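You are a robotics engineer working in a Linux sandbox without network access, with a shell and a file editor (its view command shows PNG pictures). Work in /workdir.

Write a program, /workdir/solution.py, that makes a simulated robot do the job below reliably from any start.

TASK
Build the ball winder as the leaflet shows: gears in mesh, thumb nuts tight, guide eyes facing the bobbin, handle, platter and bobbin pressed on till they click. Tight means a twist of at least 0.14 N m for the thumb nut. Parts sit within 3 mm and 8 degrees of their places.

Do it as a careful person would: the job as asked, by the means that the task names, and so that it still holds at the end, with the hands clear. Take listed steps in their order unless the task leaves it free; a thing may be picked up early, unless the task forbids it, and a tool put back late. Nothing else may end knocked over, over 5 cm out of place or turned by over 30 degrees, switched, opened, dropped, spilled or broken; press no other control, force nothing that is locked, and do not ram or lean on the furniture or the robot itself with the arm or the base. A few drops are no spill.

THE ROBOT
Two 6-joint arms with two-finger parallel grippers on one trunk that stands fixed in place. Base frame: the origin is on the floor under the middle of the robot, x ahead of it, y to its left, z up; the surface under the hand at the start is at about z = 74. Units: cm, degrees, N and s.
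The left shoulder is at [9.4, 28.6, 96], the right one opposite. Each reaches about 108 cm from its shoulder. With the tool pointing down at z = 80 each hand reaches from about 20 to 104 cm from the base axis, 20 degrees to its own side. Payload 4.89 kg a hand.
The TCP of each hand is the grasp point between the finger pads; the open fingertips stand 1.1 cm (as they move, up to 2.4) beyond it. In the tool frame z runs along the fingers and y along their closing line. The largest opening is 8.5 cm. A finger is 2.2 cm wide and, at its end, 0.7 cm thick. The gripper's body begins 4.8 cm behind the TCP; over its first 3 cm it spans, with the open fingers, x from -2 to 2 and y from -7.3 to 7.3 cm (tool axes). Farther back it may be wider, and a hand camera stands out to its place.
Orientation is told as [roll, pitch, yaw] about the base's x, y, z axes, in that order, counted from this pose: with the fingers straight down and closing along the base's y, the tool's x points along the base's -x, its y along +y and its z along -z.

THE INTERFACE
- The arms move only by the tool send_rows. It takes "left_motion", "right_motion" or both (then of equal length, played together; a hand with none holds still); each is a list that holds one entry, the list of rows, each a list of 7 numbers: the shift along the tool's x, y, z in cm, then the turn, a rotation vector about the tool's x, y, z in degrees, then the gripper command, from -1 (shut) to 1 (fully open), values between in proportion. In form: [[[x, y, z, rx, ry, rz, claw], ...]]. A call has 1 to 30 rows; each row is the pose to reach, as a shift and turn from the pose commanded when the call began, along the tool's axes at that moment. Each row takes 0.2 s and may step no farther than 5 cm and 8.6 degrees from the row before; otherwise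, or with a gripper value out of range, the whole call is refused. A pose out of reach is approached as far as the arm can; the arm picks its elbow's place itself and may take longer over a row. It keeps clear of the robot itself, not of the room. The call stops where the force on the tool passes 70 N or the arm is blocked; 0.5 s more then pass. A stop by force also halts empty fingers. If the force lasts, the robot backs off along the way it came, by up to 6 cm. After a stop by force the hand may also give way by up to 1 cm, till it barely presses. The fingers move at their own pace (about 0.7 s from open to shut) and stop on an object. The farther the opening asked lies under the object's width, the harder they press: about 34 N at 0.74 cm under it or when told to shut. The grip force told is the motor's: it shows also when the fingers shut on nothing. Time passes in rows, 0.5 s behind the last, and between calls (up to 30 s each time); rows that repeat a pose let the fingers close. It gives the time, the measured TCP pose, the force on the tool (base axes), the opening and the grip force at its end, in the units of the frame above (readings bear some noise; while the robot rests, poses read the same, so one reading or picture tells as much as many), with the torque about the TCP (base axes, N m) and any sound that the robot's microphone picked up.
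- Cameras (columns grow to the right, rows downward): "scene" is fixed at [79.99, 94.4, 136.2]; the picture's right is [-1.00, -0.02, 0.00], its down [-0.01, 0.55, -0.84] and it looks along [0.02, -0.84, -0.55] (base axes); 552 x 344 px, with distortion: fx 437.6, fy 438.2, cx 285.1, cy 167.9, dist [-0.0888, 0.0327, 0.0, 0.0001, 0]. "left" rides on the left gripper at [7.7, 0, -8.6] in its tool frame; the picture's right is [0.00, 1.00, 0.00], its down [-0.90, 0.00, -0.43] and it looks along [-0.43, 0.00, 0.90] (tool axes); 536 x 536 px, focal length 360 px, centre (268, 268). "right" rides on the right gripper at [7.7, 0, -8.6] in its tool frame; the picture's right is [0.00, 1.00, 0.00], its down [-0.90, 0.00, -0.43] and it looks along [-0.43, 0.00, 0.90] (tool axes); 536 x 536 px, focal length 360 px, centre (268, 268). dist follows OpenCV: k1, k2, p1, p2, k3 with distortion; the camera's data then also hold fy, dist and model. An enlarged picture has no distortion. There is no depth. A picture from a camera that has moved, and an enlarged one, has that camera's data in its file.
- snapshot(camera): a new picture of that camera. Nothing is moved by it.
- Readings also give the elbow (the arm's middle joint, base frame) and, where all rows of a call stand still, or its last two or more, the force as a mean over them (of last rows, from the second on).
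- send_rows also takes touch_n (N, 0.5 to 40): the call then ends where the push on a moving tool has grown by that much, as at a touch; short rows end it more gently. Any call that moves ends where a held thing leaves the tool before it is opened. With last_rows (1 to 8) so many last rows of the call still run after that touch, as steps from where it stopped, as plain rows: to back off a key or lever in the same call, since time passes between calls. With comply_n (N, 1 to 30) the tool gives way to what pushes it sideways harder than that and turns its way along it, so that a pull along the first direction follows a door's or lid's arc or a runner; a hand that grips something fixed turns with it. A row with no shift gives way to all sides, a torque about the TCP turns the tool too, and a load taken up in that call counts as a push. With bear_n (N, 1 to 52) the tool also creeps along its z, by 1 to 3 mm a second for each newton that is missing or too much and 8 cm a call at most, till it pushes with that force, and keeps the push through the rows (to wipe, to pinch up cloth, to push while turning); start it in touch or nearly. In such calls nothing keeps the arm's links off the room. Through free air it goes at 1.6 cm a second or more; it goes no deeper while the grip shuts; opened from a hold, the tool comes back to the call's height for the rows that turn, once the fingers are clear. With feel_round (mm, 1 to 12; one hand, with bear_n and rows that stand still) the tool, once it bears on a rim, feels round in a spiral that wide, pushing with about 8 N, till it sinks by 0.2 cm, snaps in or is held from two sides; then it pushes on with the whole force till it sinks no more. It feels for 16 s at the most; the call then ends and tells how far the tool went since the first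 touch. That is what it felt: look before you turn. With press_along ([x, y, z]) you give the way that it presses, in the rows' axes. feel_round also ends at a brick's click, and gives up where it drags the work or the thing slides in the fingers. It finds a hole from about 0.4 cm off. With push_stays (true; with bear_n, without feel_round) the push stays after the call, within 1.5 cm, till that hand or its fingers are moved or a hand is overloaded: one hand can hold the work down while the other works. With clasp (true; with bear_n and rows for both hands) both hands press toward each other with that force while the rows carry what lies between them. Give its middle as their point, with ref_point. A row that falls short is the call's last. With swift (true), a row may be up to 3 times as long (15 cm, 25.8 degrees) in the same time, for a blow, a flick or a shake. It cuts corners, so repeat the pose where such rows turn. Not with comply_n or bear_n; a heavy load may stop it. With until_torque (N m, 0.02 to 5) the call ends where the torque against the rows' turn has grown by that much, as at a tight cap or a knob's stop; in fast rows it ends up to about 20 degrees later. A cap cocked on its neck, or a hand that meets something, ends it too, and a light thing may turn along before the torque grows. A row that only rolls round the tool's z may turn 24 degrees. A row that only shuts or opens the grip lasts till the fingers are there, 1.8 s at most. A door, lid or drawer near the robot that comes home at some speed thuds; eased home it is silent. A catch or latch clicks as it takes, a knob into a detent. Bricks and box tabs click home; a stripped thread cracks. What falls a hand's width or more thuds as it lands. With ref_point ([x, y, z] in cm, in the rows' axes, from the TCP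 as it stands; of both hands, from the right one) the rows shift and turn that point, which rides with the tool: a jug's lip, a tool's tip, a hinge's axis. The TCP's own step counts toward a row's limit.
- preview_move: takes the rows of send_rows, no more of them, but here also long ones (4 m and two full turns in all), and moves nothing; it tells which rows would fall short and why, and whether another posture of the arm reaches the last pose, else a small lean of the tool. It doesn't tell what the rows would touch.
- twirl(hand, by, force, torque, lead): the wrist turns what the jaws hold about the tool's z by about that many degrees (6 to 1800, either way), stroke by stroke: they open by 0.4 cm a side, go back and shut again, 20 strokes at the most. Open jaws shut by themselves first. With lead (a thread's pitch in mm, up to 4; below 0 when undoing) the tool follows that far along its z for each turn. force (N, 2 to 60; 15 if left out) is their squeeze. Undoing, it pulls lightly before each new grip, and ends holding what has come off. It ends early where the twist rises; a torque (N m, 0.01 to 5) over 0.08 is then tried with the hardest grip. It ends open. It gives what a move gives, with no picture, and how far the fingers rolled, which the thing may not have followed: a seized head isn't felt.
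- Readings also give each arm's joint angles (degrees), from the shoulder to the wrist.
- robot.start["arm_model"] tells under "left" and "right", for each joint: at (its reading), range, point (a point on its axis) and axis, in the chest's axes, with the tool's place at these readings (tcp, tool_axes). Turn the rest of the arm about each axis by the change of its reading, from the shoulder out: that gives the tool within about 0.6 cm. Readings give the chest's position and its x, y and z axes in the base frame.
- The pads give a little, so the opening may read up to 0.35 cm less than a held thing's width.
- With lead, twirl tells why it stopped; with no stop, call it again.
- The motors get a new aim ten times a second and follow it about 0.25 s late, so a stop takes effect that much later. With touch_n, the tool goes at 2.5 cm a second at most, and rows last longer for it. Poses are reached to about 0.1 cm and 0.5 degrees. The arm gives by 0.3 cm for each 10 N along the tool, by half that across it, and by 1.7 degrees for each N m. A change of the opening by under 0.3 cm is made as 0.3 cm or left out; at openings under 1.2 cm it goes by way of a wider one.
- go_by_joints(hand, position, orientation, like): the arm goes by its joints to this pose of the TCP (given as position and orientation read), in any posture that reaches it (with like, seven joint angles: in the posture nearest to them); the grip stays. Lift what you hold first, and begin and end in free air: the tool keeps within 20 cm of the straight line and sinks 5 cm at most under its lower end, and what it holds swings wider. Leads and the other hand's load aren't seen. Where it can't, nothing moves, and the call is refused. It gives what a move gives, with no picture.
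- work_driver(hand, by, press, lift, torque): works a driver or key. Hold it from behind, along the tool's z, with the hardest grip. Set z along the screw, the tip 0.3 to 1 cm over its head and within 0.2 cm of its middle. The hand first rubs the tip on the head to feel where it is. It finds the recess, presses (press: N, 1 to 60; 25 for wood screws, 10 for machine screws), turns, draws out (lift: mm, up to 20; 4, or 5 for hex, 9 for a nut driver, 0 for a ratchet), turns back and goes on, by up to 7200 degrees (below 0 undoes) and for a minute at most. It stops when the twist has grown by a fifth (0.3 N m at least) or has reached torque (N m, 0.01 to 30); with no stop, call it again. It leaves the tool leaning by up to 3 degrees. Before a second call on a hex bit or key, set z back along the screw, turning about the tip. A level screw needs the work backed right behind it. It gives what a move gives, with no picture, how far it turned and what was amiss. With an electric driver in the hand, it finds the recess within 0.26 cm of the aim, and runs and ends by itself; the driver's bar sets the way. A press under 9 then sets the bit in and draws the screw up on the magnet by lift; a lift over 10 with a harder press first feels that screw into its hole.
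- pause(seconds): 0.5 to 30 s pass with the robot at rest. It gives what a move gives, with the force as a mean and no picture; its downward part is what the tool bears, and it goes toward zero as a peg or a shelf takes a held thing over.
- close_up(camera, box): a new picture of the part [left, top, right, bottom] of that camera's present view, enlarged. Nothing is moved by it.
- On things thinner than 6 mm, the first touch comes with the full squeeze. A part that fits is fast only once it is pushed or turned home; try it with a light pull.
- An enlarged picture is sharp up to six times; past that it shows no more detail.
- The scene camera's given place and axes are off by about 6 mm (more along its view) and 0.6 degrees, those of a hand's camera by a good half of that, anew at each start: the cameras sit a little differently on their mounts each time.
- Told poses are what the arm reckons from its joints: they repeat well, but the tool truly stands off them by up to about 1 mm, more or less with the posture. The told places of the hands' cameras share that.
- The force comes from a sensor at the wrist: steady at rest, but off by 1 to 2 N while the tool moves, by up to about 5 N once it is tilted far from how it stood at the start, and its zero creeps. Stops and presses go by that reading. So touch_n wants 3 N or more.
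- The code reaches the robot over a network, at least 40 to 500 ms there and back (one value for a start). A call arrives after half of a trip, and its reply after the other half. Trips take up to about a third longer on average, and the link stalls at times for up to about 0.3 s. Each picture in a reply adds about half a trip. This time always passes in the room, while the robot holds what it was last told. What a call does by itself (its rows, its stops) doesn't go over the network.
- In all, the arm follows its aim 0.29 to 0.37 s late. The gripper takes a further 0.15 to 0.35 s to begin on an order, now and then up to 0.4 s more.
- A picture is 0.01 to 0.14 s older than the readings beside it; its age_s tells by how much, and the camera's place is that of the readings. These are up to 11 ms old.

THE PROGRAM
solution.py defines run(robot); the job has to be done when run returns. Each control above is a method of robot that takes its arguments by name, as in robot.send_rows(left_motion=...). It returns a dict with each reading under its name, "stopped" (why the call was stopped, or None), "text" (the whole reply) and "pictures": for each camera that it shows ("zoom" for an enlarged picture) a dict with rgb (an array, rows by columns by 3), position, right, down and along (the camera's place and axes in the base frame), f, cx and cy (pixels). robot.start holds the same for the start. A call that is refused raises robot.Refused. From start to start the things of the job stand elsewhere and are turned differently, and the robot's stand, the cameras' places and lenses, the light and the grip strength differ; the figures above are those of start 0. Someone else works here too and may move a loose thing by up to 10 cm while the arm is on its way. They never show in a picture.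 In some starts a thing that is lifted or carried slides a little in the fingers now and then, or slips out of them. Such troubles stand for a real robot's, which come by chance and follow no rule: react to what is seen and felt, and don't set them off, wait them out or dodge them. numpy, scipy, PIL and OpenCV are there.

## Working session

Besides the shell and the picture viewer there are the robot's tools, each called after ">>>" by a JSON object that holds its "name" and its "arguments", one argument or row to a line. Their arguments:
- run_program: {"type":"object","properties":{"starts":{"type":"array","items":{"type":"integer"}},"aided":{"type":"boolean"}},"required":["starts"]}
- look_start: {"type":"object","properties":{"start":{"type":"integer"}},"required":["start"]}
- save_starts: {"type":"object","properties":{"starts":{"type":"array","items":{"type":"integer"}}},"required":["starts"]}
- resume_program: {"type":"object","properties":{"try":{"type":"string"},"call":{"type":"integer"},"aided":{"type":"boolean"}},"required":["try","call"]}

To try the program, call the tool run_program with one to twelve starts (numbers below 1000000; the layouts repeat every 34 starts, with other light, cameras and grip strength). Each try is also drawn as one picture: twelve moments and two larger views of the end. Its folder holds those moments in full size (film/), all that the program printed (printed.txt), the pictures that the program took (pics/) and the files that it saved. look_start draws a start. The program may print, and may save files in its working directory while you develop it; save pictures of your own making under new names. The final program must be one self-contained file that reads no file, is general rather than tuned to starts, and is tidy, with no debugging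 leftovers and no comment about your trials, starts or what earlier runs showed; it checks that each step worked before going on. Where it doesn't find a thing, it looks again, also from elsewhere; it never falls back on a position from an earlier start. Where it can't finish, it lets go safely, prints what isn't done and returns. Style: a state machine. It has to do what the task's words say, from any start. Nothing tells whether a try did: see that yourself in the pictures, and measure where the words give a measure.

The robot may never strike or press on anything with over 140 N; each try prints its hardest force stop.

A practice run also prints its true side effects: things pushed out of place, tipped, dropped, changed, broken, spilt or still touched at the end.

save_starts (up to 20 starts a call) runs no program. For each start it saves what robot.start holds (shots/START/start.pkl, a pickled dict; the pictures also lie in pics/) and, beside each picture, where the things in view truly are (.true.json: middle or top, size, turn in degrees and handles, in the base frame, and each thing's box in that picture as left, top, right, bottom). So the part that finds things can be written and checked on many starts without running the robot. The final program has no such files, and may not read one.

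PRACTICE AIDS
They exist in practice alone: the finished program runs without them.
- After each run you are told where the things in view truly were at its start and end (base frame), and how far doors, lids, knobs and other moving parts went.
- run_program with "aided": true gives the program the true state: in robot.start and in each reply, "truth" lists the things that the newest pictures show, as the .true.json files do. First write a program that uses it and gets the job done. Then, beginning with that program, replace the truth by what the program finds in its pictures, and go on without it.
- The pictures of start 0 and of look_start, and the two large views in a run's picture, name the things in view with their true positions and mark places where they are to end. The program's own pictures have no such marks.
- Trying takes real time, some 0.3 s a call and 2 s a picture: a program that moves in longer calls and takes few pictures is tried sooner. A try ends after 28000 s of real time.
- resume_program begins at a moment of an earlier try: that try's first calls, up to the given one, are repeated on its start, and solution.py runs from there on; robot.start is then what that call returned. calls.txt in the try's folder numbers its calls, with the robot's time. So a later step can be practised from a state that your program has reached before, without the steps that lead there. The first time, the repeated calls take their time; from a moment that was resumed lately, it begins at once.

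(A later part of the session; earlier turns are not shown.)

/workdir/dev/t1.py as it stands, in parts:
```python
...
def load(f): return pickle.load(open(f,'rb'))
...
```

```bash
cd /workdir && cat src/c_arm.py
```

```text
# --------------------------------------------------------------------------------------------
# The arm
# --------------------------------------------------------------------------------------------

FINGERS_DOWN = np.diag([-1.0, 1.0, -1.0])
WIDE_OPEN, SHUT = 8.5, 0.0
PAD_HALF_WIDTH, PAD_LENGTH = 1.1, 3.75


class Trouble(Exception):
    """A step did not go as it should."""


class Dropped(Trouble):
    """The part is no longer between the fingers."""


def fingertip(opening):
    """How far the fingertips stand beyond the TCP."""
    return np.sqrt(5.75 ** 2 - (opening / 2 - 0.55) ** 2) - 3.3


def finger_boxes(opening):
    """The fingers, their links and the palm in the tool frame, as (x, y, z) ranges."""
    tip, inner = fingertip(opening), opening / 2
    half = [((-1.1, 1.1), (inner, inner + 0.75), (tip - PAD_LENGTH, tip)),
            ((-0.8, 0.8), (inner, inner + 1.5), (tip - PAD_LENGTH, tip - 0.5)),
            ((-1.4, 1.4), (inner, inner + 2.2), (tip - 5.5, tip - 3.6)),
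            ((-2.0, 2.0), (inner - 0.1, inner + 3.4), (-7.8, tip - 4.6)),
            ((-2.0, 2.0), (0.0, 6.3 + opening / 8.5), (-7.8, -4.8))]
    return half + [(x, (-y[1], -y[0]), z) for x, y, z in half]


def hand_points(opening):
    """A cloud of points that fills the gripper and its camera, in the tool frame."""
    bulk = [((-3.8, 3.8), (-4.5, 4.5), (-14.0, -7.8)), ((3.8, 10.2), (-2.3, 2.3), (-12.0, -7.6))]
    return np.vstack([box(*(np.linspace(low, high, 2 + int((high - low) / spacing))
                            for low, high in ranges))
                      for group, spacing in ((finger_boxes(opening), 0.9), (bulk, 1.6))
                      for ranges in group])


@dataclass(eq=False)
class Aim:
    """A pose of the tool with a level closing line: a yaw, then a tilt about that line."""
    p: np.ndarray
    yaw: float
    tilt: float = 0.0

    @property
    def pose(self):
        return Pose(self.p, turn(z=self.yaw) @ FINGERS_DOWN @ turn(y=self.tilt))

    @classmethod
    def bringing(cls, tool_point, place, yaw, tilt):
        """The aim that brings a point of the tool frame to a place."""
        return cls(place - cls(np.zeros(3), yaw, tilt).pose(tool_point), yaw, tilt)

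    def shifted(self, by):
        return Aim(self.p + by, self.yaw, self.tilt)

    def at_height(self, z):
        return self.shifted(UP * (z - self.p[2]))

    def way_to(self, goal, stride, swing=7.5):
        """Evenly spaced aims from here to a goal."""
        shift, yaw, tilt = goal.p - self.p, goal.yaw - self.yaw, goal.tilt - self.tilt
        count = int(max(1, np.ceil(norm(shift) / stride), np.ceil(np.hypot(yaw, tilt) / swing)))
        return [Aim(self.p + k * shift, self.yaw + k * yaw, self.tilt + k * tilt)
                for k in np.arange(1, count + 1) / count]


class Arm:
    """One arm with its gripper and its camera."""

    def __init__(self, robot, side):
        self.robot, self.side, self.reply = robot, side, robot.start
        model = robot.start["arm_model"][side]
        chest = Pose(robot.start["chest position"], np.array(robot.start["chest axes"], float).T)
        joints, across = chest(model["point"]), chest.R @ model["axis"][1]
        in_plane = joints - np.outer(joints @ across, across)
        self.root = joints[0]
        self.offset = (joints[6] - joints[0]) @ across
        self.upper_arm = norm(in_plane[3] - in_plane[1])
        self.forearm = norm(in_plane[4] - in_plane[3])
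        self.wrist = norm(joints[6] - joints[5])
        self.hand = norm(chest(model["tcp"]) - joints[6])
        self.opening = WIDE_OPEN
        self.holding = False
        self.heard = []
        self.mounts = []
        self.correction = Pose()
        self.aim = Aim(np.zeros(3), 0.0)
        self.take(robot.start)

    def reading(self, name):
        return self.reply[f"{self.side}_{name}"]

    @property
    def measured(self):
        angles = Rotation.from_euler("xyz", self.reading("orientation"), degrees=True)
        return Pose(self.reading("position"), angles.as_matrix() @ FINGERS_DOWN)

    def unwound(self, aim):
        """The same aim with its yaw counted within the wrist's range."""
        ahead = self.plane(aim.pose)
        return Aim(aim.p, ahead + wrap(aim.yaw - ahead), aim.tilt)

    def plane(self, pose):
        """The bearing of the upright plane in which the arm bends."""
        spoke = pose.p - self.hand * pose.axis - self.root
        return bearing(spoke) - np.degrees(np.arcsin(self.offset / max(norm(spoke[:2]), 15.0)))

    def posture(self, aim):
        """The reach to spare at an aim (below zero: out of reach), and the arm's joints there."""
        pose = aim.pose
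        plane = self.plane(pose)
        ahead, across, _ = turn(z=plane).T
        link = np.cross(pose.axis, across)
        square_on = norm(link)
        link = link / max(square_on, 1e-6)
        outer = pose.p - self.hand * pose.axis
        middle = outer - self.wrist * link
        inner = middle - self.offset * across
        span = norm(inner - self.root)
        cosine = (self.upper_arm ** 2 + span ** 2 - self.forearm ** 2) / (2 * self.upper_arm * span)
        rise = np.arcsin((inner - self.root)[2] / span) + np.arccos(np.clip(cosine, -1, 1))
        elbow = self.root + self.upper_arm * (np.cos(rise) * ahead + np.sin(rise) * UP)
        roll = np.degrees(np.arccos(np.clip(-link @ pose.R[:, 0], -1, 1)))
        cramped = roll > 172 or abs(aim.yaw - plane) > 178 or span < 25 or square_on < 0.45
        joints = [outer, middle, inner, (3 * inner + elbow) / 4, (inner + elbow) / 2]
        return -1.0 if cramped else self.upper_arm + self.forearm - span, np.array(joints)

    def take(self, reply, reached=None):
        """Notes a reply, and the pose from which the next rows will count."""
        self.reply = reply
        self.heard += [line for line in reply["text"].splitlines() if line.startswith("heard")]
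        pose = self.measured
        if reached is not None and not reply["stopped"] and norm(pose.p - reached.p) < 0.4:
            error = Rotation.from_matrix(reached.pose.R.T @ pose.R).as_rotvec(degrees=True)
            self.commanded = Pose(0.7 * reached.p + 0.3 * pose.p,
                                  reached.pose.R @ turn(*(0.3 * error)))
            self.aim = reached
        else:
            yaw = bearing(pose.R[:, 1]) - 90
            tilt = np.degrees(np.arctan2(pose.R[2, 0], -pose.R[2, 2]))
            self.commanded, self.aim = pose, self.unwound(Aim(pose.p, yaw, tilt))

    def send(self, aims, **options):
        """Runs through a list of aims. Returns why it stopped short, or None."""
        for first in range(0, len(aims), 30):
            batch, rows = aims[first:first + 30], []
            for aim in batch:
                step = self.commanded.inverse() @ aim.pose
                swing = Rotation.from_matrix(step.R).as_rotvec(degrees=True)
                rows.append([float(v) for v in (*step.p, *swing, self.opening / 4.25 - 1)])
            reply = self.robot.send_rows(**{f"{self.side}_motion": [rows]}, **options)
            self.take(reply, None if "bear_n" in options else batch[-1])
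            if self.holding and (self.reading("gripper_width") < 0.6
                                 or "left the" in (reply["stopped"] or "")):
                self.holding = False
                raise Dropped("it slipped out of the fingers")
            if reply["stopped"]:
                return reply["stopped"]
        return None

    def move(self, goal, stride=3.5):
        """Goes straight to a goal through free air."""
        stopped = self.send(self.aim.way_to(goal, stride) + [goal])
        if stopped or norm(self.measured.p - goal.p) > 0.8:
            raise Trouble(f"the arm fell short of its goal ({stopped})")

    def feel_to(self, goal, force, stride=0.25):
        """Goes slowly toward a goal. Returns whether it touched something on the way."""
        return self.send(self.aim.way_to(goal, stride), touch_n=force) is not None

    def bear_down(self, force, aims, **options):
        """Pushes straight down with a force while it runs through some aims."""
        down = [float(v) for v in -UP @ self.commanded.R]
        self.send(aims, bear_n=force, press_along=down, **options)

    def grip(self, opening):
        self.opening, self.holding = min(opening, WIDE_OPEN), False
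        row = [0.0] * 6 + [self.opening / 4.25 - 1]
        self.take(self.robot.send_rows(**{f"{self.side}_motion": [[row, row]]}), self.aim)
        return self.reading("gripper_width")

    def twirl(self, **options):
        self.holding = False
        self.take(self.robot.twirl(hand=self.side, **options))
        self.opening = self.reading("gripper_width")
        return self.reply

    def look(self, tint, part_of_picture=None):
        """A new picture from the hand's camera, with the fingers marked as blocking it."""
        if part_of_picture:
            picture = self.robot.close_up(camera=self.side, box=part_of_picture)["pictures"]["zoom"]
        else:
            picture = self.robot.snapshot(camera=self.side)["pictures"][self.side]
        return self.view_of(picture, tint)

    def view_of(self, picture, tint):
        view = View(picture, tint, self.correction)
        self.mounts.append(self.measured.inverse() @ view.told)
        view.tool = view.told @ self.mount.inverse()
        fingers = [box(*ranges) for ranges in finger_boxes(self.reading("gripper_width"))]
        view.blocked = grown(view.silhouette(fingers, view.tool), 2)
        return view

    @property
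    def mount(self):
        """The camera's told pose in the tool frame, averaged over the readings so far."""
        rotation = Rotation.from_matrix([mount.R for mount in self.mounts]).mean()
        return Pose(np.mean([mount.p for mount in self.mounts], axis=0), rotation.as_matrix())
```

```bash
cd /workdir && cat dev/t1.py && cat dev/lib0.py && cat dev/e4.py && cat dev/e5.py && cat dev/mont.py && cat dev/vis0.py
```

```text
import pickle,time,sys
exec(''.join(open(f'/workdir/src/{f}.py').read() for f in('a_model','b_vision','c_arm')))
np.set_printoptions(precision=2,suppress=True,linewidth=170)
def load(f): return pickle.load(open(f,'rb'))
MOUNT=Pose([7.68,0,-8.66],np.array([[0,1,0],[-.9028,0,-.43],[-.43,0,.9028]]).T)
def mk(f,tint,corr=None):
    p=load(f);v=View(p,tint,corr);v.tool=v.told@MOUNT.inverse();v.pic=p
    v.blocked=grown(v.silhouette([box(*r) for r in finger_boxes(p['w'])],v.tool),2);return v
def draw(v,things,crop=None,size=400):
    im=np.clip(v.rgb[:,:,::-1]*(1-.35*v.blocked[...,None]*np.array([1,1,0])),0,255).astype(np.uint8).copy()
    c,h=(np.array(v.shape[::-1])/2,v.shape[0]/2) if crop is None else (v.project(things[0].middle),crop*v.scale(things[0].middle))
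    k=size/(2*h);im=cv2.warpAffine(im,np.array([[k,0,-k*(c[0]-h)],[0,k,-k*(c[1]-h)]]),(size,size),flags=cv2.INTER_CUBIC)
    for t in things:
        sc=v.scale(t.middle);P,N,o=match_edges(v,t,max(2.5,.08*sc))
        for u,oo in zip((v.project(P)-(c-h))*k,o): cv2.circle(im,tuple(np.round(u*16).astype(int)),14,(0,255,0) if abs(oo)<max(.9,.045*sc) else (255,0,255),-1,cv2.LINE_AA,4)
    return im
def grid(ims,n):
    ims=ims+[ims[0]*0]*(-len(ims)%n);return np.vstack([np.hstack(ims[i:i+n]) for i in range(0,len(ims),n)])
K=dict(collar=COLLAR,idler=IDLER,pinion=PINION,nut=NUT,platter=PLATTER,bobbin=BOBBIN,tall=TALL_GUIDE)
if __name__=='__main__':
  ims=[]
  for s in (0,3,5,7,10,11):
    D=f'/workdir/runs/008_start{s}/';tint=np.array([.98,.98,1.03]);t0=time.time()
    V=[mk(D+f'v_{t}.pkl',tint) for t in 'acde']
    b=find_slab(V[:1],BASE,MAT_LEVEL);corr,b,m=calibrate(V,b);b=with_sockets_aligned(V,judged(V,b))
    pts=b.pose(box(np.arange(-19,19.1),np.arange(-11,11.1),[0]));pts=pts[~covers(b,pts,2.5)]
    c=np.median(np.vstack([sample(v.rgb,v.project(pts))[v.sees(pts)] for v in V]),0);tint=c/c.mean()
    print(s,corr.p,b.pose.p,round(b.pose.heading,2),round(m,2),round(b.edges,2),tint,round(time.time()-t0,1))
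    for tag,k in K.items():
        v=mk(D+f'p_{tag}.pkl',tint,corr);t0=time.time();out=[]
        z=b.pose.p[2]+(.4 if k.tenon else 0)
        for pl in patches(v,k,v.evidence(k),z+k.middle[2]):
            t=with_details([v],track(v,Thing(k,Pose(pl-k.middle),bool(k.tenon)),1.5,(0,22,45,67) if k.tenon else (0,)));out.append(t)
        out.sort(key=lambda t:norm(t.pose.p[:2]-v.tool.p[:2]))
        t=out[0];tr=min((x for x in v.pic['truth'] if x['name']==k.name),key=lambda x:norm(np.array(x['centre'])-t.pose.p))
        line=f'  {tag:8} {t.pose.p[:2]-tr["centre"][:2]} h{wrap(t.pose.heading+135,360/(k.teeth or 2)):5.1f} e{t.edges:.2f} f{t.fill:.2f} others {[(round(o.edges*100),round(o.fill*100)) for o in out[1:] if o.edges>.4]} |'
        if s==5: ims.append(draw(v,out,k.size*.8,230))
        for j in '01':
            v=mk(D+f'h_{tag}{j}.pkl',tint,corr)
            if j=='0': g=v.tool.inverse()@t.pose;g.p[1]=0
            h=fit([v],Thing(k,v.tool@g),IN_FINGERS,v.tool.R);g2=v.tool.inverse()@h.pose
            line+=f' {g2.p-g.p} p{np.degrees(g2.axis[0]-g.axis[0]):.1f} e{h.edges:.2f} f{h.fill:.2f} |'
            if s==5: ims.append(draw(v,[h],None,230))
        print(line,round(time.time()-t0,1))
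  cv2.imwrite('/tmp/a.png',grid(ims[0::3]+ims[1::3]+ims[2::3],7))
import numpy as np, pickle, cv2
from scipy.spatial.transform import Rotation as Rot
R0=np.diag([-1.,1.,-1.])
def rot_of(o): return Rot.from_euler('xyz',o,degrees=True).as_matrix()@R0
def down(yaw,tilt=0):
    return rot_of([0,0,yaw])@Rot.from_euler('y',tilt,degrees=True).as_matrix()
class Arm:
    def __init__(s,robot,name):
        s.r=robot;s.n=name;s.last=robot.start;s.claw=1.0
    @property
    def p(s): return np.array(s.last[s.n+'_position'],float)
    @property
    def R(s): return rot_of(s.last[s.n+'_orientation'])
    def go(s,p=None,R=None,claw=None,step=4.0,hold=0,**kw):
        p0,Rr=s.p,s.R
        p=p0 if p is None else np.array(p,float); R=Rr if R is None else R
        if claw is not None: s.claw=claw
        d=Rr.T@(p-p0); rv=np.degrees(Rot.from_matrix(Rr.T@R).as_rotvec())
        n=int(max(1,np.ceil(np.linalg.norm(d)/step),np.ceil(np.linalg.norm(rv)/8)))
        k=min(n,30-hold)
        rows=[[*map(float,d*i/n),*map(float,rv*i/n),s.claw] for i in range(1,k+1)]
        rows+= [rows[-1]]*hold
        s.last=s.r.send_rows(**{s.n+'_motion':[rows]},**kw)
        if k<n and not s.last['stopped']: return s.go(p,R,step=step,hold=hold,**kw)
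        return s.last
def save(name,pic):
    pickle.dump(pic,open(name+'.pkl','wb'))
    cv2.imwrite(name+'.png',pic['rgb'][:,:,::-1])
def proj(pic,P):
    d=np.asarray(P,float)-pic['position']
    z=d@pic['along']
    return np.stack([pic['cx']+pic['f']*(d@pic['right'])/z,pic['cy']+pic.get('fy',pic['f'])*(d@pic['down'])/z],-1)
def zoom(robot,cam,pic,P,half):
    u,v=proj(pic,P); h=half*pic['f']/((np.asarray(P)-pic['position'])@pic['along'])
    r=robot.close_up(camera=cam,box=[int(u-h),int(v-h),int(u+h),int(v+h)])
    return r['pictures']['zoom']
def W(u,v,z=0):
    a=np.radians(-134.85); return np.array([84.25+u*np.cos(a)-v*np.sin(a),11.96+u*np.sin(a)+v*np.cos(a),74.63+z])
Z=np.array([0,0,1.])
def cl(w): return w/4.25-1
def run(robot):
    L=Arm(robot,'left');A=Arm(robot,'right')
    def log(tag):
        r=L.last
        extra=[l for l in r['text'].split('\n') if not l.startswith(('left','right','chest','t:'))]
        print(f"{r['t']:.0f} {tag}",L.p,r['left_orientation'],'F',r['left_wrist_force'],'T',r['left_wrist_torque'],'w',r['left_gripper_width'],r['left_grasp_force'],extra)
    def fine(p,R,claw=None):
        L.go(p,R,claw,hold=1);e=[np.round(L.p-p,2)]
        for i in range(2):
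            if np.linalg.norm(L.p-p)<.03: break
            L.go(p,R,hold=1);e.append(np.round(L.p-p,2))
        print('   fine',*e)
    def hand(tag):
        r=robot.close_up(camera='left',box=[148,200,388,440]);pic=r['pictures']['zoom'];pic['tcp']=L.p;pic['R']=L.R;pic['w']=L.last['left_gripper_width'];save('h_'+tag,pic)
    def move(tag,src,dst,yaw,tilt,tip,w,entry,carry,yaw2=None,press=0):
        R=down(yaw,tilt);R2=down(yaw if yaw2 is None else yaw2,tilt)
        off=lambda R:(tip+.5)*Z-R[:,2]*1.9
        L.go([*(src+off(R))[:2],max(L.p[2],86)],R,cl(w+2))
        fine(src+off(R),R);log(tag+' at')
        L.go(claw=-1);log('shut')
        L.go([*L.p[:2],W(0,0,carry)[2]+off(R)[2]],R)
        L.go([*(dst+off(R2))[:2],L.p[2]],R2)
        fine(dst+off(R2)+(entry+.4)*Z,R2);log('over');hand(tag)
        L.go(dst+off(R2)-.3*Z,R2,step=.25,touch_n=4);log(f'down {L.p[2]-(dst+off(R2))[2]:.2f}')
        if press:
            L.go(hold=14,bear_n=press);log(f'press {L.p[2]-(dst+off(R2))[2]:.2f}')
        if 'nut' in tag:
            for i in range(3):
                L.last=robot.twirl(hand='left',by=1800,lead=1.25,torque=0.2,force=20);log(f'twirl {L.p[2]-(dst+off(R2))[2]:.2f}')
                if L.last['stopped']: break
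        L.go(claw=cl(w+1));log('open')
        L.go(L.p+Z*(entry+4 if 'nut' not in tag else 5))
    A.go([40,-50,108],down(0))
    for i,(u,U) in enumerate([(-13,-7.82),(-7,-.26),(-1,4.3)]):
        move(f'collar{i}',W(u,-14),W(U,0,2.8),45,0,.15,2.2,4,8)
    move('pinion',W(-34,-9),W(4.3,0,3.6),0,-14,2.2,2.0,3.2,8)
    move('idler',W(-24,-10),W(-.26,0,3.6),35,0,1.15,2.6,3.2,10,yaw2=45)
    move('crank',W(-26,4),W(-7.82,0,3.6),-8,-24,1.55,2.6,3.2,8)
    move('nut0',W(6,-14),W(-7.82,0,5.8),45,0,.45,2.6,1,10)
    move('nut1',W(12.5,-14),W(-.26,0,5.8),45,0,.45,2.6,1,10)
    move('platter',W(24,-11.5),W(4.3,0,7.8),45,0,.7,2.6,1,10,press=28)
    L.go(L.p+Z*4)
    move('bobbin',W(35,-11),W(4.3,0,8.1),45,0,4.5,3.5,2.6,12,press=28)
    L.go(L.p+Z*3)
    move('tall',W(32.5,3,.4),W(12.2,3.4,1.2),-45,0,7.5,1.5,1.6,10,press=10)
    L.go(L.p+Z*3)
    move('short',W(25.5,3,.4),W(12.2,-3.4,1.2),-45,0,3.9,1.5,1.6,5,press=10)
    L.go(L.p+Z*8)
    save('end',zoom(robot,'scene',robot.start['pictures']['scene'],W(0,0,6),11))
Z=np.array([0,0,1.])
def cl(w): return w/4.25-1
def run(robot):
    np.set_printoptions(precision=2,suppress=True)
    L=Arm(robot,'left');A=Arm(robot,'right')
    seen={}
    def truth(r):
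        T=r['truth']; return T['things'] if isinstance(T,dict) else T
    def find(T,name,near):
        c=[t for t in T if t['name']==name]
        return min(c,key=lambda t:np.linalg.norm(np.array(t['centre'])-near)) if c else None
    def log(tag):
        r=L.last
        extra=[l for l in r['text'].split('\n') if not l.startswith(('left','right','chest','t:','truth'))]
        if extra: print(f"   {r['t']:.1f} {tag}",L.p,'w',r['left_gripper_width'],r['left_grasp_force'],extra)
        return r['left_gripper_width']
    def keep(tag,r,cam):
        pic=r['pictures'][cam];pic['tcp']=L.p;pic['R']=L.R;pic['w']=L.last['left_gripper_width'];pic['truth']=truth(r);pickle.dump(pic,open(tag+'.pkl','wb'));return pic
    def hand(tag,name):
        pic=keep('h_'+tag,robot.close_up(camera='left',box=[118,190,418,490]),'zoom')
        t=find(pic['truth'],name,L.p)
        return None if t is None else (L.R.T@(np.array(t['centre'])-L.p),t['tilt'],t['yaw'])
    A.go([40,-50,108],down(0))
    T0=truth(robot.start)
    b=np.array(find(T0,'winder base',0)['centre'])-Z
    for tag,yaw,tilt in [('a',-45,0),('c',-45,-30),('d',45,0),('e',125,15)]:
        R=down(yaw,tilt); a=np.radians(17.5)
        L.go(b-R@(np.array([7.7,0,-8.6])+28*np.array([-np.sin(a),0,np.cos(a)])),R)
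        keep('v_'+tag,robot.snapshot(camera='left'),'left')
    for tag,name,yaw,tilt,tip,w in [('collar','thrust collar',45,0,.15,2.2),('idler','idler gear',35,0,1.15,2.6),('pinion','spindle pinion',0,-14,2.2,2),('nut','thumb nut',45,0,.45,2.6),
                                ('platter','bobbin platter',45,0,.7,2.6),('bobbin','winder bobbin',45,0,4.5,3.6),('tall','tall yarn guide',-45,0,7.5,1.5)]:
        t0=find(T0,name,L.p);R=down(yaw,tilt);off=(tip+.5)*Z-R[:,2]*1.9
        foot=lambda t:np.array([*t['centre'][:2],t['foot_top_z'][0]])+.04
        L.go([*L.p[:2],max(L.p[2],93 if tag in('bobbin','tall') else 87)])
        L.go(foot(t0)+off+8*Z,R,1)
        t=find(keep('p_'+tag,robot.snapshot(camera='left'),'left')['truth'],name,foot(t0))
        if t is None: print(tag,'not seen');continue
        if t['centre']!=t0['centre']: print(tag,'MOVED',t0['centre'],t['centre'],t['yaw'],t['tilt'],L.last['t']);L.go(foot(t)+off+8*Z,R)
        g=foot(t)+off
        L.go(g,R,cl(w+2));log('at');L.go(claw=-1);ws=[log('shut')];h0=hand(tag+'0',name)
        for k,p in enumerate([g+10*Z,g+10*Z+[-10,10,0],g+10*Z]):
            L.go(p,R);ws.append(log(f'carry{k}'))
            if ws[-1]<.5 or L.last['stopped']: break
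        h1=hand(tag+'1',name)
        print(tag,ws,h0,h1)
        if ws[-1]>.5 and not L.last['stopped']:
            L.go(g+2*Z,R);L.go(g-.3*Z,R,step=.4,touch_n=4)
        else:
            t=find(keep('s_'+tag,robot.snapshot(camera='scene'),'scene')['truth'],name,g);print('   lies',t)
        L.go(claw=cl(w+2))
    L.go(L.p+Z*8)
import sys
from PIL import Image
out=sys.argv[1];cols=int(sys.argv[2]);sc=float(sys.argv[3]);fs=sys.argv[4:]
ims=[Image.open(f).convert('RGB') for f in fs]
ims=[i.resize((int(i.width*sc),int(i.height*sc)),Image.LANCZOS) for i in ims]
w=max(i.width for i in ims);h=max(i.height for i in ims)
W=Image.new('RGB',(w*cols,h*((len(ims)+cols-1)//cols)))
for k,i in enumerate(ims): W.paste(i,(k%cols*w,k//cols*h))
W.save(out)
import numpy as np, cv2, pickle
from scipy.spatial.transform import Rotation as Rot
from scipy.optimize import least_squares
from scipy.ndimage import gaussian_filter1d
def load(f): return pickle.load(open(f,'rb'))
def rv(v): return cv2.Rodrigues(np.asarray(v,float))[0]
def rz(d): return rv([0,0,np.radians(d)])
class View:
    def __init__(s,pic,mount=np.zeros(6)):
        s.pic=pic; s.rgb=pic['rgb']; s.img=s.rgb.astype(np.float32)
        u,_,vt=np.linalg.svd(np.array([pic['right'],pic['down'],pic['along']]).T)
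        s.R0=u@vt; s.p0=np.array(pic['position'],float)
        s.f=np.array([pic['f'],pic.get('fy',pic['f'])]); s.c=np.array([pic['cx'],pic['cy']])-.5
        s.set(mount)
    def set(s,m):
        s.R=s.R0@rv(m[3:6]); s.p=s.p0+s.R0@m[:3]; s.k=1+(m[6] if len(m)>6 else 0)
    def project(s,P):
        q=(np.asarray(P)-s.p)@s.R
        return s.c+s.k*s.f*q[...,:2]/q[...,2:]
    def ray(s,uv):
        q=(np.asarray(uv,float)-s.c)/(s.f*s.k)
        d=np.concatenate([q,np.ones_like(q[...,:1])],-1)@s.R.T
        return d
    def onz(s,uv,z):
        d=s.ray(uv); return s.p+d*((z-s.p[2])/d[...,2:])
def outline(view,pieces,spacing=3.):
    h,w=view.rgb.shape[:2]; mask=np.zeros((h,w),np.uint8); P=[];N=[]
    for pts in pieces:
        uv=view.project(pts); idx=cv2.convexHull(uv.astype(np.float32),returnPoints=False)[:,0]
        a=uv[idx]; cv2.fillConvexPoly(mask,np.round(a*16).astype(np.int32),1,shift=4)
        e=np.roll(a,-1,0)-a; L=np.linalg.norm(e,axis=1); cum=np.r_[0,np.cumsum(L)]
        s=np.arange(spacing/2,cum[-1],spacing); k=np.searchsorted(cum,s)-1; t=((s-cum[k])/L[k])[:,None]
        A=pts[idx];P.append(A[k]*(1-t)+np.roll(A,-1,0)[k]*t); N.append(np.c_[e[k,1],-e[k,0]]/L[k,None])
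    P=np.vstack(P);N=np.vstack(N); q=np.round(view.project(P)+2*N).astype(int)
    ok=(q[:,0]>3)&(q[:,0]<w-4)&(q[:,1]>3)&(q[:,1]<h-4)
    ok[ok]=mask[q[ok,1],q[ok,0]]==0
    return P[ok],N[ok]
def edges(view,P,N,L,chroma=3.):
    uv=view.project(P); s=np.arange(-L-2,L+2.01,.5)
    q=(uv[:,None]+s[None,:,None]*N[:,None]).astype(np.float32)
    pr=cv2.remap(view.img,q[...,0],q[...,1],cv2.INTER_LINEAR,borderMode=cv2.BORDER_REPLICATE)
    g=gaussian_filter1d(pr,1.5,axis=1,order=1); m=g.mean(2,keepdims=True)
    G=np.sqrt(m[...,0]**2+chroma**2*((g-m)**2).mean(2))
    k=G[:,4:-4].argmax(1)+4; i=np.arange(len(P)); a,b,c=G[i,k-1],G[i,k],G[i,k+1]
    off=s[k]+.5*np.clip(.5*(a-c)/np.minimum(a-2*b+c,-1e-6),-1,1)
    ok=(b>1.0)&(b>=a)&(b>=c)
    return P[ok],N[ok],(uv+off[:,None]*N)[ok]
def box(a,b,z0,z1,c=(0,0)): return np.array([[c[0]+x*a/2,c[1]+y*b/2,z] for x in(-1,1) for y in (-1,1) for z in (z0,z1)])
def ring(r,z,n=48,c=(0,0)):
    t=np.arange(n)*2*np.pi/n; return np.c_[c[0]+r*np.cos(t),c[1]+r*np.sin(t),np.full(n,z)]
def draw(view,curves,sc=1,col=(255,0,255)):
    im=cv2.resize(view.rgb[:,:,::-1],None,fx=sc,fy=sc,interpolation=cv2.INTER_CUBIC)
    for P in curves:
        for u in view.project(P): cv2.circle(im,tuple(np.round(((u+.5)*sc-.5)*16).astype(int)),10,col,-1,cv2.LINE_AA,4)
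    return im
```

View /workdir/start0/pics/000_scene.png

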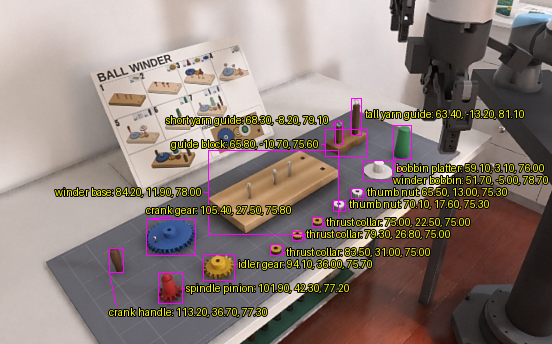

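```bash
cd /workdir && ls runs && ls runs/007_start0 runs/008_start0 && head -c 3000 runs/007_start0/printed.txt && python3 -c "
import pickle
s=pickle.load(open('shots/0/start.pkl','rb'))
print(s.keys()); print(s['text']); print(s['arm_model']['left'])
for k,v in s['pictures'].items(): print(k, {a:b for a,b in v.items() if a!='rgb'})
"; cat shots/0/pics/*scene*.true.json | head -c 3500
```

```text
002_start1
004_start0
005_start0
006_start0
007_start0
008_start0
008_start10
008_start11
008_start3
008_start5
008_start7
runs/007_start0:
calls.txt
end.pkl
end.png
film
film.png
h_bobbin.pkl
h_bobbin.png
h_collar0.pkl
h_collar0.png
h_collar1.pkl
h_collar1.png
h_collar2.pkl
h_collar2.png
h_crank.pkl
h_crank.png
h_idler.pkl
h_idler.png
h_nut0.pkl
h_nut0.png
h_nut1.pkl
h_nut1.png
h_pinion.pkl
h_pinion.png
h_platter.pkl
h_platter.png
h_short.pkl
h_short.png
h_tall.pkl
h_tall.png
pics
printed.txt
solution.py

runs/008_start0:
calls.txt
film
film.png
h_bobbin0.pkl
h_bobbin1.pkl
h_collar0.pkl
h_collar1.pkl
h_idler0.pkl
h_idler1.pkl
h_nut0.pkl
h_nut1.pkl
h_pinion0.pkl
h_pinion1.pkl
h_platter0.pkl
h_platter1.pkl
h_tall0.pkl
h_tall1.pkl
p_bobbin.pkl
p_collar.pkl
p_idler.pkl
p_nut.pkl
p_pinion.pkl
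p_platter.pkl
p_tall.pkl
pics
printed.txt
solution.py
v_a.pkl
v_c.pkl
v_d.pkl
v_e.pkl
   fine [ 0.05  0.08 -0.03] [ 0.08 -0.04  0.  ] [-0.06  0.08 -0.02]
10 collar0 at [83.43 31.13 77.16] [-0.2, 0.1, 45.0] F [0.6, 0.5, 0.4] T [-0.05, 0.09, 0.0] w 4.19 0.1 []
12 shut [83.44 31.12 77.17] [-0.2, 0.1, 45.0] F [0.6, 0.3, 0.4] T [-0.04, 0.07, 0.0] w 2.08 33.7 []
   fine [0.12 0.02 0.03] [-0.08 -0.   -0.04] [ 0.    0.03 -0.07]
18 over [89.77 17.53 84.31] [-0.2, 0.1, 45.0] F [0.3, -0.7, -0.2] T [0.08, 0.06, 0.0] w 2.08 33.8 []
23 down 0.01 [89.79 17.47 79.99] [0.3, 0.1, 45.0] F [0.1, -0.3, 1.0] T [0.06, 0.03, 0.01] w 2.08 33.6 ["stopped in row 19 (left hand): the force on the tool changed by as much as was asked; the commanded pose now lies on the row's line, as far along as the tool got"]
24 open [89.79 17.47 79.98] [0.3, 0.1, 45.0] F [0.3, -0.4, 0.2] T [0.06, 0.05, 0.0] w 3.2 0.1 []
   fine [-0.06  0.02  0.  ] [ 0.06  0.02 -0.03] [ 0.09 -0.06 -0.01]
31 collar1 at [79.35 26.74 77.17] [0.3, 0.2, 45.0] F [0.5, -0.4, -0.4] T [0.06, 0.09, 0.0] w 4.19 0.1 []
33 shut [79.35 26.74 77.18] [0.3, 0.2, 45.0] F [0.5, -0.3, 0.1] T [0.07, 0.1, 0.0] w 2.08 33.7 []
   fine [ 0.02  0.01 -0.01]
37 over [84.45 12.15 84.37] [-0.1, -0.1, 45.0] F [0.3, -0.5, 0.1] T [0.08, 0.06, 0.01] w 2.08 33.6 []
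42 down 0.01 [84.39 12.14 79.99] [0.0, -0.1, 45.0] F [-0.3, 0.1, 0.8] T [-0.02, -0.02, 0.01] w 2.08 33.2 ["stopped in row 19 (left hand): the force on the tool changed by as much as was asked; the commanded pose now lies on the row's line, as far along as the tool got"]
44 open [84.4  12.14 79.99] [-0.1, -0.1, 45.0] F [0.2, 0.1, 0.5] T [-0.01, 0.05, 0.01] w 3.2 0.1 []
   fine [-0.07 -0.04 -0.01] [ 0.04 -0.03  0.  ] [-0.03  0.1   0.03]
50 collar2 at [75.   22.64 77.21] [0.1, 0.3, 45.0] F [0.3, -0.2, -0.3] T [0.04, 0.04, -0.01] w 4.19 0.1 []
52 shut [74.99 22.63 77.23] [0.1, 0.2, 45.0] F [0.4, -0.6, -0.2] T [0.07, 0.05, 0.0] w 2.08 33.7 []
   fine [ 0.   -0.1  -0.01] [0.01 0.03 0.  ] [ 0.01  0.04 -0.02]
60 over [81.23  8.95 84.36] [0.3, 0.3, 45.0] F [1.2, -0.6, 0.4] T [0.1, 0.17, 0.01] w 2.08 33.9 []
65 down 0.04 [81.23  8.89 80.02] [0.0, 0.0, 45.0] F [0.9, -0.4, 1.1] T [0.06, 0.12, 0.02] w 2.08 33.4 ["stopped in row 19 (left hand): the force on the tool changed by as much as was asked; the commanded pose now lies on the row's line, as far along as the tool got"]
66 open [81.23  8.89 80.02] [0.0, 0.0, 45.0] F [1.3, 0.0, 0.3] T [0.0, 0.18, 0.02] w 3.17 0.1 []
   fine [0.11 0.03 0.01] [ 0.    0.02 -0.01]
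73 pinion at [101.39  42.43  79.16] [-0.2, -14.0, 0.1] F [0.4, -0.2, -0.5] T [0.05, 0.05, 0.04] w 3.97 0.0 []
75 shut [101.39  42.43  79.17] [-0.2, -14.0, 0.1] F [0.2, 0.1, -0.2] T [0.01, 0.01, 0.02] w 1.89 33.7 []
   fine [ 0.07 -0.07 -0.01] [-0.03  0.07 -0.02] [-0.03 -0.04 -0.04]
82 over [80.73  8.87 86.33] [-0.3, -14.0, -0.4] F [0.5, -0.1, -0.2] T [0.03, 0.09, 0.03] w 1.89 34.0 []
84 down 2.97 [80.7   8.9  85.74] [-0.2, -13.9, -0.4] F [-0.4, -0.5, -0.8] T [0.08, 0.0, 0.04] w 1.89 34.0 ["stopped in row 5 (left hand): the force on the tool changed by as much as was asdict_keys(['stopped', 'text', 't', 'left_position', 'left_orientation', 'left_wrist_force', 'left_wrist_torque', 'left_gripper_width', 'left_grasp_force', 'left_joint angles', 'left_elbow', 'right_position', 'right_orientation', 'right_wrist_force', 'right_wrist_torque', 'right_gripper_width', 'right_grasp_force', 'right_joint angles', 'right_elbow', 'chest position', 'chest axes', 'pictures', 'arm_model'])
t: 0.0
left_position: [60.32, 41.9, 107.83]
left_orientation: [0.0, 0.0, 0.0]
left_wrist_force: [0.0, 0.0, 0.0]
left_wrist_torque: [0.0, 0.0, 0.0]
left_gripper_width: 8.51
left_grasp_force: 0.1
left_joint angles: [-14.2, 5.3, 0.0, 93.9, 99.2, 90.0, -14.2]
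left_elbow: [9.98, 42.3, 138.31]
right_position: [55.32, -9.38, 106.22]
right_orientation: [0.0, -0.1, 0.0]
right_wrist_force: [0.0, 0.0, 0.0]
right_wrist_torque: [0.0, 0.0, 0.0]
right_gripper_width: 8.51
right_grasp_force: 0.0
right_joint angles: [20.4, 12.3, 0.0, 88.2, 100.6, 90.0, 20.4]
right_elbow: [14.22, -38.2, 137.49]
chest position: [0.01, 0.02, 95.99]
chest axes: [[1.0, -0.0002, 0.0], [0.0002, 1.0, 0.0], [0.0, 0.0, 1.0]]
{'at': [-14.23, 5.3, 0.0, 93.93, 99.25, 89.98, -14.23], 'range': [[-170.0, 170.0], [-95.0, 112.0], [0.0, 0.0], [2.0, 164.0], [-66.0, 273.0], [-170.0, 170.0], [-175.0, 175.0]], 'point': [[6.0, 42.0, 0.0], [9.39, 28.62, 0.0], [9.39, 28.62, 0.0], [9.98, 42.29, 42.32], [47.48, 51.8, 36.03], [50.61, 39.49, 36.03], [60.3, 41.94, 26.03]], 'axis': [[0.0, 0.0, -1.0], [-0.2458, 0.9693, 0.0], [0.0, 0.0, 0.0], [-0.2458, 0.9693, 0.0], [0.2458, -0.9693, 0.0], [0.9693, 0.2458, 0.0002], [-0.0003, 0.0003, 1.0]], 'slides': [False, False, False, False, False, False, False], 'tcp': [60.31, 41.94, 11.83], 'tool_axes': [[-1.0, 0.0, -0.0003], [0.0, 1.0, -0.0003], [0.0003, -0.0003, -1.0]]}
scene {'position': array([ 79.99,  94.4 , 136.2 ]), 'right': array([-0.9998, -0.0199,  0.    ]), 'down': array([-0.0109,  0.5464, -0.8374]), 'along': array([ 0.0167, -0.8373, -0.5465]), 'f': 437.6, 'cx': 285.1, 'cy': 167.9, 'fy': 438.2, 'dist': array([-0.0888,  0.0327,  0.    ,  0.0001,  0.    ]), 'model': 'radial', 'age_s': 0.074}
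right {'position': array([ 47.64,  -9.39, 114.85]), 'right': array([-1.4e-03,  1.0e+00, -1.0e-04]), 'down': array([0.9018, 0.0013, 0.432 ]), 'along': array([ 4.320e-01,  6.000e-04, -9.018e-01]), 'f': 360.5, 'cx': 268.0, 'cy': 268.0, 'age_s': 0.039}
left {'position': array([ 52.62,  41.92, 116.48]), 'right': array([-4.e-04,  1.e+00, -1.e-04]), 'down': array([9.024e-01, 5.000e-04, 4.309e-01]), 'along': array([ 4.309e-01,  1.000e-04, -9.024e-01]), 'f': 360.5, 'cx': 268.0, 'cy': 268.0, 'age_s': 0.048}
{"time_s": 0.0, "things": [{"name": "winder base", "centre": [84.2, 11.9, 78.0], "size": [29.0, 13.0, 6.8], "yaw": -135.0, "tilt": 0, "foot_top_z": [74.6, 81.4], "box": [208, 150, 338, 234]}, {"name": "thrust collar", "centre": [83.5, 31.0, 75.0], "size": [2.1, 2.1, 0.8], "yaw": -135.0, "tilt": 0, "foot_top_z": [74.6, 75.4], "box": [270, 244, 282, 255]}, {"name": "thrust collar", "centre": [79.3, 26.8, 75.0], "size": [2.1, 2.1, 0.8], "yaw": -135.0, "tilt": 0, "foot_top_z": [74.6, 75.4], "box": [292, 231, 302, 240]}, {"name": "thrust collar", "centre": [75.0, 22.5, 75.0], "size": [2.1, 2.1, 0.8], "yaw": -135.0, "tilt": 0, "foot_top_z": [74.6, 75.4], "box": [312, 217, 322, 226]}, {"name": "crank gear", "centre": [105.4, 27.5, 75.8], "size": [10.1, 10.1, 2.4], "yaw": -135.0, "tilt": 0, "foot_top_z": [74.6, 77.0], "box": [146, 219, 195, 255]}, {"name": "idler gear", "centre": [94.1, 36.0, 75.7], "size": [5.9, 5.8, 2.2], "yaw": -135.0, "tilt": 0, "foot_top_z": [74.6, 76.8], "box": [203, 254, 234, 280]}, {"name": "spindle pinion", "centre": [101.9, 42.3, 77.2], "size": [4.1, 4.1, 5.2], "yaw": -135.0, "tilt": 0, "foot_top_z": [74.6, 79.8], "box": [158, 272, 182, 303]}, {"name": "short yarn guide", "centre": [68.3, -8.2, 79.1], "size": [1.5, 1.7, 8.2], "yaw": -135.0, "tilt": 0, "foot_top_z":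 [75.0, 83.2], "box": [335, 121, 342, 144]}, {"name": "tall yarn guide", "centre": [63.4, -13.2, 81.1], "size": [1.5, 1.7, 12.2], "yaw": -135.0, "tilt": 0, "foot_top_z": [75.0, 87.2], "box": [351, 98, 361, 135]}, {"name": "thumb nut", "centre": [70.1, 17.6, 75.3], "size": [2.6, 2.6, 1.4], "yaw": -135.0, "tilt": 0, "foot_top_z": [74.6, 76.0], "box": [333, 200, 345, 211]}, {"name": "thumb nut", "centre": [65.5, 13.0, 75.3], "size": [2.6, 2.6, 1.4], "yaw": -135.0, "tilt": 0, "foot_top_z": [74.6, 76.0], "box": [351, 188, 363, 198]}, {"name": "crank handle", "centre": [113.2, 36.7, 77.3], "size": [1.8, 1.8, 5.4], "yaw": -135.0, "tilt": 0, "foot_top_z": [74.6, 80.0], "box": [109, 248, 123, 272]}, {"name": "bobbin platter", "centre": [59.1, 3.1, 76.0], "size": [7.2, 7.2, 2.9], "yaw": -135.0, "tilt": 0, "foot_top_z": [74.6, 77.5], "box": [363, 160, 392, 180]}, {"name": "winder bobbin", "centre": [51.7, -5.0, 78.7], "size": [3.9, 3.9, 8.2], "yaw": -135.0, "tilt": 0, "foot_top_z": [74.6, 82.8], "box": [393, 125, 411, 159]}, {"name": "guide block", "centre": [65.8, -10.7, 75.6], "size": [12.0, 4.8, 2.0], "yaw": -135.0, "tilt": 0, "foot_top_z": [74.6, 76.6], "box": [325, 129, 367, 156]}]}
```

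```bash
cd /workdir && grep -v fine runs/007_start0/printed.txt | grep -E "down|press|twirl" | cut -c1-420; ls runs/005_start0 runs/006_start0 runs/004_start0; cat runs/008_start0/printed.txt | cut -c1-500
```

```text
23 down 0.01 [89.79 17.47 79.99] [0.3, 0.1, 45.0] F [0.1, -0.3, 1.0] T [0.06, 0.03, 0.01] w 2.08 33.6 ["stopped in row 19 (left hand): the force on the tool changed by as much as was asked; the commanded pose now lies on the row's line, as far along as the tool got"]
42 down 0.01 [84.39 12.14 79.99] [0.0, -0.1, 45.0] F [-0.3, 0.1, 0.8] T [-0.02, -0.02, 0.01] w 2.08 33.2 ["stopped in row 19 (left hand): the force on the tool changed by as much as was asked; the commanded pose now lies on the row's line, as far along as the tool got"]
65 down 0.04 [81.23  8.89 80.02] [0.0, 0.0, 45.0] F [0.9, -0.4, 1.1] T [0.06, 0.12, 0.02] w 2.08 33.4 ["stopped in row 19 (left hand): the force on the tool changed by as much as was asked; the commanded pose now lies on the row's line, as far along as the tool got"]
84 down 2.97 [80.7   8.9  85.74] [-0.2, -13.9, -0.4] F [-0.4, -0.5, -0.8] T [0.08, 0.0, 0.04] w 1.89 34.0 ["stopped in row 5 (left hand): the force on the tool changed by as much as was asked; the commanded pose now lies on the row's line, as far along as the tool got"]
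104 down 0.08 [84.46 12.14 81.86] [0.0, -0.1, 44.9] F [1.3, 0.7, 1.1] T [-0.07, 0.2, 0.0] w 2.5 34.1 ["stopped in row 16 (left hand): the force on the tool changed by as much as was asked; the commanded pose now lies on the row's line, as far along as the tool got"]
126 down 0.02 [89.   17.59 82.04] [0.1, -23.7, -8.1] F [0.2, -0.3, -0.6] T [0.03, -0.02, 0.06] w 2.5 33.3 ["stopped in row 16 (left hand): the force on the tool changed by as much as was asked; the commanded pose now lies on the row's line, as far along as the tool got"]
144 down 0.67 [89.76 17.46 83.95] [0.0, 0.1, 45.2] F [0.9, 0.1, 0.9] T [0.0, 0.15, 0.01] w 2.59 34.3 ["stopped in row 5 (left hand): the force on the tool changed by as much as was asked; the commanded pose now lies on the row's line, as far along as the tool got"]
210 twirl 0.37 [89.79 17.48 83.65] [-0.4, 0.6, -154.7] F [0.1, -0.3, 0.3] T [0.05, 0.01, 0.0] w 3.87 0.0 ['fingers rolled: 1100.0', 'strokes: 7']
274 twirl 0.12 [89.75 17.52 83.4 ] [0.8, 0.5, -155.0] F [0.5, -0.9, 0.0] T [0.13, 0.08, 0.01] w 3.87 0.2 ['fingers rolled: 900.0', 'strokes: 6']
300 twirl 0.13 [89.74 17.49 83.41] [0.6, -0.3, -81.3] F [0.7, -1.0, -0.8] T [0.14, 0.12, 0.0] w 3.9 0.1 ['fingers rolled: 128.0', 'strokes: 3', 'stopped: the twist at the wrist rose to the torque asked for']
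321 down 0.72 [84.41 12.14 84.  ] [0.0, 0.3, 44.8] F [1.0, -1.6, 0.7] T [0.19, 0.15, 0.03] w 2.59 33.6 ["stopped in row 5 (left hand): the force on the tool changed by as much as was asked; the commanded pose now lies on the row's line, as far along as the tool got"]
387 twirl 0.44 [84.41 12.16 83.72] [0.0, 0.6, -165.0] F [1.3, -0.3, -0.3] T [0.05, 0.2, -0.02] w 3.87 0.1 ['fingers rolled: 1110.0', 'strokes: 7']
450 twirl 0.35 [84.46 12.17 83.63] [0.3, 0.0, -165.0] F [0.9, -0.4, -0.9] T [0.04, 0.13, -0.01] w 3.87 0.1 ['fingers rolled: 900.0', 'strokes: 6']
476 twirl 0.25 [84.39 12.14 83.53] [0.3, -0.6, -86.8] F [1.0, 0.0, -0.9] T [-0.01, 0.17, -0.01] w 3.84 0.0 ['fingers rolled: 128.0', 'strokes: 3', 'stopped: the twist at the wrist rose to the torque asked for']
497 down 0.08 [81.2   8.92 85.61] [0.0, 0.0, 45.2] F [0.8, -0.3, 0.2] T [0.1, 0.13, 0.01] w 2.59 33.8 ["stopped in row 7 (left hand): the force on the tool changed by as much as was asked; the commanded pose now lies on the row's line, as far along as the tool got"]
501 press -0.25 [81.22  8.89 85.28] [-0.3, -0.3, 45.3] F [-2.4, 1.6, 26.7] T [0.21, 0.35, 0.01] w 2.59 33.9 ['heard: snap']
525 down -0.28 [81.3   8.85 89.35] [0.2, 0.0, 44.9] F [1.3, -0.1, 0.2] T [0.01, 0.2, 0.01] w 0.0 22.3 []
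529 press -1.96 [81.3   8.82 87.67] [-0.5, -0.2, 45.3] F [-1.6, 1.7, 27.7] T [-0.01, 0.39, 0.01] w 0.0 23.8 []
552 down 0.02 [78.09  0.86 85.75] [-0.1, 0.1, -45.1] F [1.8, 0.5, 0.4] T [-0.02, 0.11, 0.02] w 1.47 34.0 ["stopped in row 10 (left hand): the force on the tool changed by as much as was asked; the commanded pose now lies on the row's line, as far along as the tool got"]
556 press 0.01 [78.09  0.85 85.74] [0.0, 0.1, -45.1] F [0.1, 1.4, 9.1] T [0.01, 0.23, 0.0] w 1.47 33.7 []
574 down -0.01 [73.22  5.67 82.12] [0.1, 0.0, -44.6] F [0.8, 0.1, 0.2] T [-0.01, 0.1, 0.0] w 1.47 34.0 ["stopped in row 10 (left hand): the force on the tool changed by as much as was asked; the commanded pose now lies on the row's line, as far along as the tool got"]
578 press -0.03 [73.25  5.66 82.1 ] [0.1, 0.0, -44.6] F [-0.9, 0.6, 10.0] T [0.03, 0.2, -0.01] w 1.47 33.9 []
runs/004_start0:
calls.txt
film
film.png
leaf0.pkl
leaf0.png
leaf1.pkl
leaf1.png
leaf2.pkl
leaf2.png
leaf3.pkl
leaf3.png
leaf4.pkl
leaf4.png
leaf5.pkl
leaf5.png
pics
printed.txt
r0.pkl
r0.png
rl0.pkl
rl0.png
rl1.pkl
rl1.png
rl2.pkl
rl2.png
rl3.pkl
rl3.png
solution.py

runs/005_start0:
a_collar.pkl
a_collar.png
a_nut.pkl
a_nut.png
a_pinA.pkl
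a_pinA.png
b_pinA.pkl
b_pinA.png
b_pinBC.pkl
b_pinBC.png
c_crank.pkl
c_crank.png
c_idler.pkl
c_idler.png
c_pinion.pkl
c_pinion.png
calls.txt
d_crank.pkl
d_crank.png
d_handle.pkl
d_handle.png
d_pinion.pkl
d_pinion.png
e_bobbin.pkl
e_bobbin.png
e_platter.pkl
e_platter.png
f_block.pkl
f_block.png
f_platter.pkl
f_platter.png
film
film.png
pics
printed.txt
s_block.pkl
s_block.png
s_bobbin.pkl
s_bobbin.png
s_collar.pkl
s_collar.png
s_crank.pkl
s_crank.png
s_handle.pkl
s_handle.png
s_idler.pkl
s_idler.png
s_nut.pkl
s_nut.png
s_pinA.pkl
s_pinA.png
s_pinBC.pkl
s_pinBC.png
s_pinion.pkl
s_pinion.png
s_platter.pkl
s_platter.png
solution.py
v_a.pkl
v_a.png
v_b.pkl
v_b.png
v_c.pkl
v_c.png
v_d.pkl
v_d.png
v_e.pkl
v_e.png
v_f.pkl
v_f.png

runs/006_start0:
a_h1.pkl
a_h1.png
a_h2.pkl
a_h2.png
a_pinA.pkl
a_pinA.png
a_pinB.pkl
a_pinB.png
a_pinC.pkl
a_pinC.png
b_h1.pkl
b_h1.png
b_h2.pkl
b_h2.png
b_pinA.pkl
b_pinA.png
b_pinB.pkl
b_pinB.png
b_pinC.pkl
b_pinC.png
c_h1.pkl
c_h1.png
c_h2.pkl
c_h2.png
c_pinA.pkl
c_pinA.png
c_pinB.pkl
c_pinB.png
c_pinC.pkl
c_pinC.png
calls.txt
d_h1.pkl
d_h1.png
d_h2.pkl
d_h2.png
d_pinA.pkl
d_pinA.png
d_pinB.pkl
d_pinB.png
d_pinC.pkl
d_pinC.png
e_h1.pkl
e_h1.png
e_h2.pkl
e_h2.png
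e_pinA.pkl
e_pinA.png
e_pinB.pkl
e_pinB.png
e_pinC.pkl
e_pinC.png
film
film.png
g_crank.pkl
g_crank.png
h_pinion.pkl
h_pinion.png
i_handle.pkl
i_handle.png
j_collar.pkl
j_collar.png
k_nut.pkl
k_nut.png
l_platter.pkl
l_platter.png
m_bobbin.pkl
m_bobbin.png
n_block.pkl
n_block.png
pics
printed.txt
solution.py
v_a.pkl
v_a.png
v_b.pkl
v_b.png
v_c.pkl
v_c.png
v_d.pkl
v_d.png
v_e.pkl
v_e.png
v_f.pkl
v_f.png
v_g.pkl
v_g.png
v_h.pkl
v_h.png
v_i.pkl
v_i.png
v_j.pkl
v_j.png
v_k.pkl
v_k.png
v_l.pkl
v_l.png
v_m.pkl
v_m.png
v_n.pkl
v_n.png
collar [2.08, 2.08, 2.08, 2.08] (array([-0.01, -0.03,  2.16]), 0, -135.0) (array([ 0.01, -0.06,  2.1 ]), 0, -135.0)
idler [2.53, 2.53, 2.53, 2.53] (array([ 0.06, -0.02,  2.44]), 0, -135.0) (array([0.  , 0.02, 2.34]), 0, -134.0)
pinion [1.89, 1.89, 1.89, 1.89] (array([0.11, 0.01, 2.01]), 0, -135.0) (array([ 0.1 , -0.04,  2.08]), 1, -136.0)
nut [2.59, 2.59, 2.59, 2.59] (array([ 0.09, -0.01,  2.13]), 0, -135.0) (array([ 0.09, -0.01,  2.17]), 0, -135.0)
platter [2.59, 2.59, 2.59, 2.59] (array([0.06, 0.06, 1.84]), 0, -135.0) (array([0.05, 0.03, 1.86]), 0, -135.0)
bobbin [3.46, 3.46, 3.46, 3.46] (array([0.08, 0.03, 2.89]), 0, -135.0) (array([-0.  ,  0.03,  2.87]), 0, -135.0)
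tall [1.47, 1.47, 1.47, 1.47] (array([ 0.11, -0.04,  3.84]), 0, -135.0) (array([ 0.13, -0.04,  3.9 ]), 0, -135.0)
```

```bash
cd /workdir && python3 dev/mont.py /tmp/a.png 3 0.9 runs/004_start0/leaf[0-5].png; python3 dev/mont.py /tmp/b.png 4 0.6 runs/005_start0/{s_handle,d_handle,s_crank,c_crank,s_block,f_block,s_bobbin,s_platter}.png runs/006_start0/{g_crank,i_handle,n_block}.png runs/007_start0/h_crank.png
```

```text
(no output)
```

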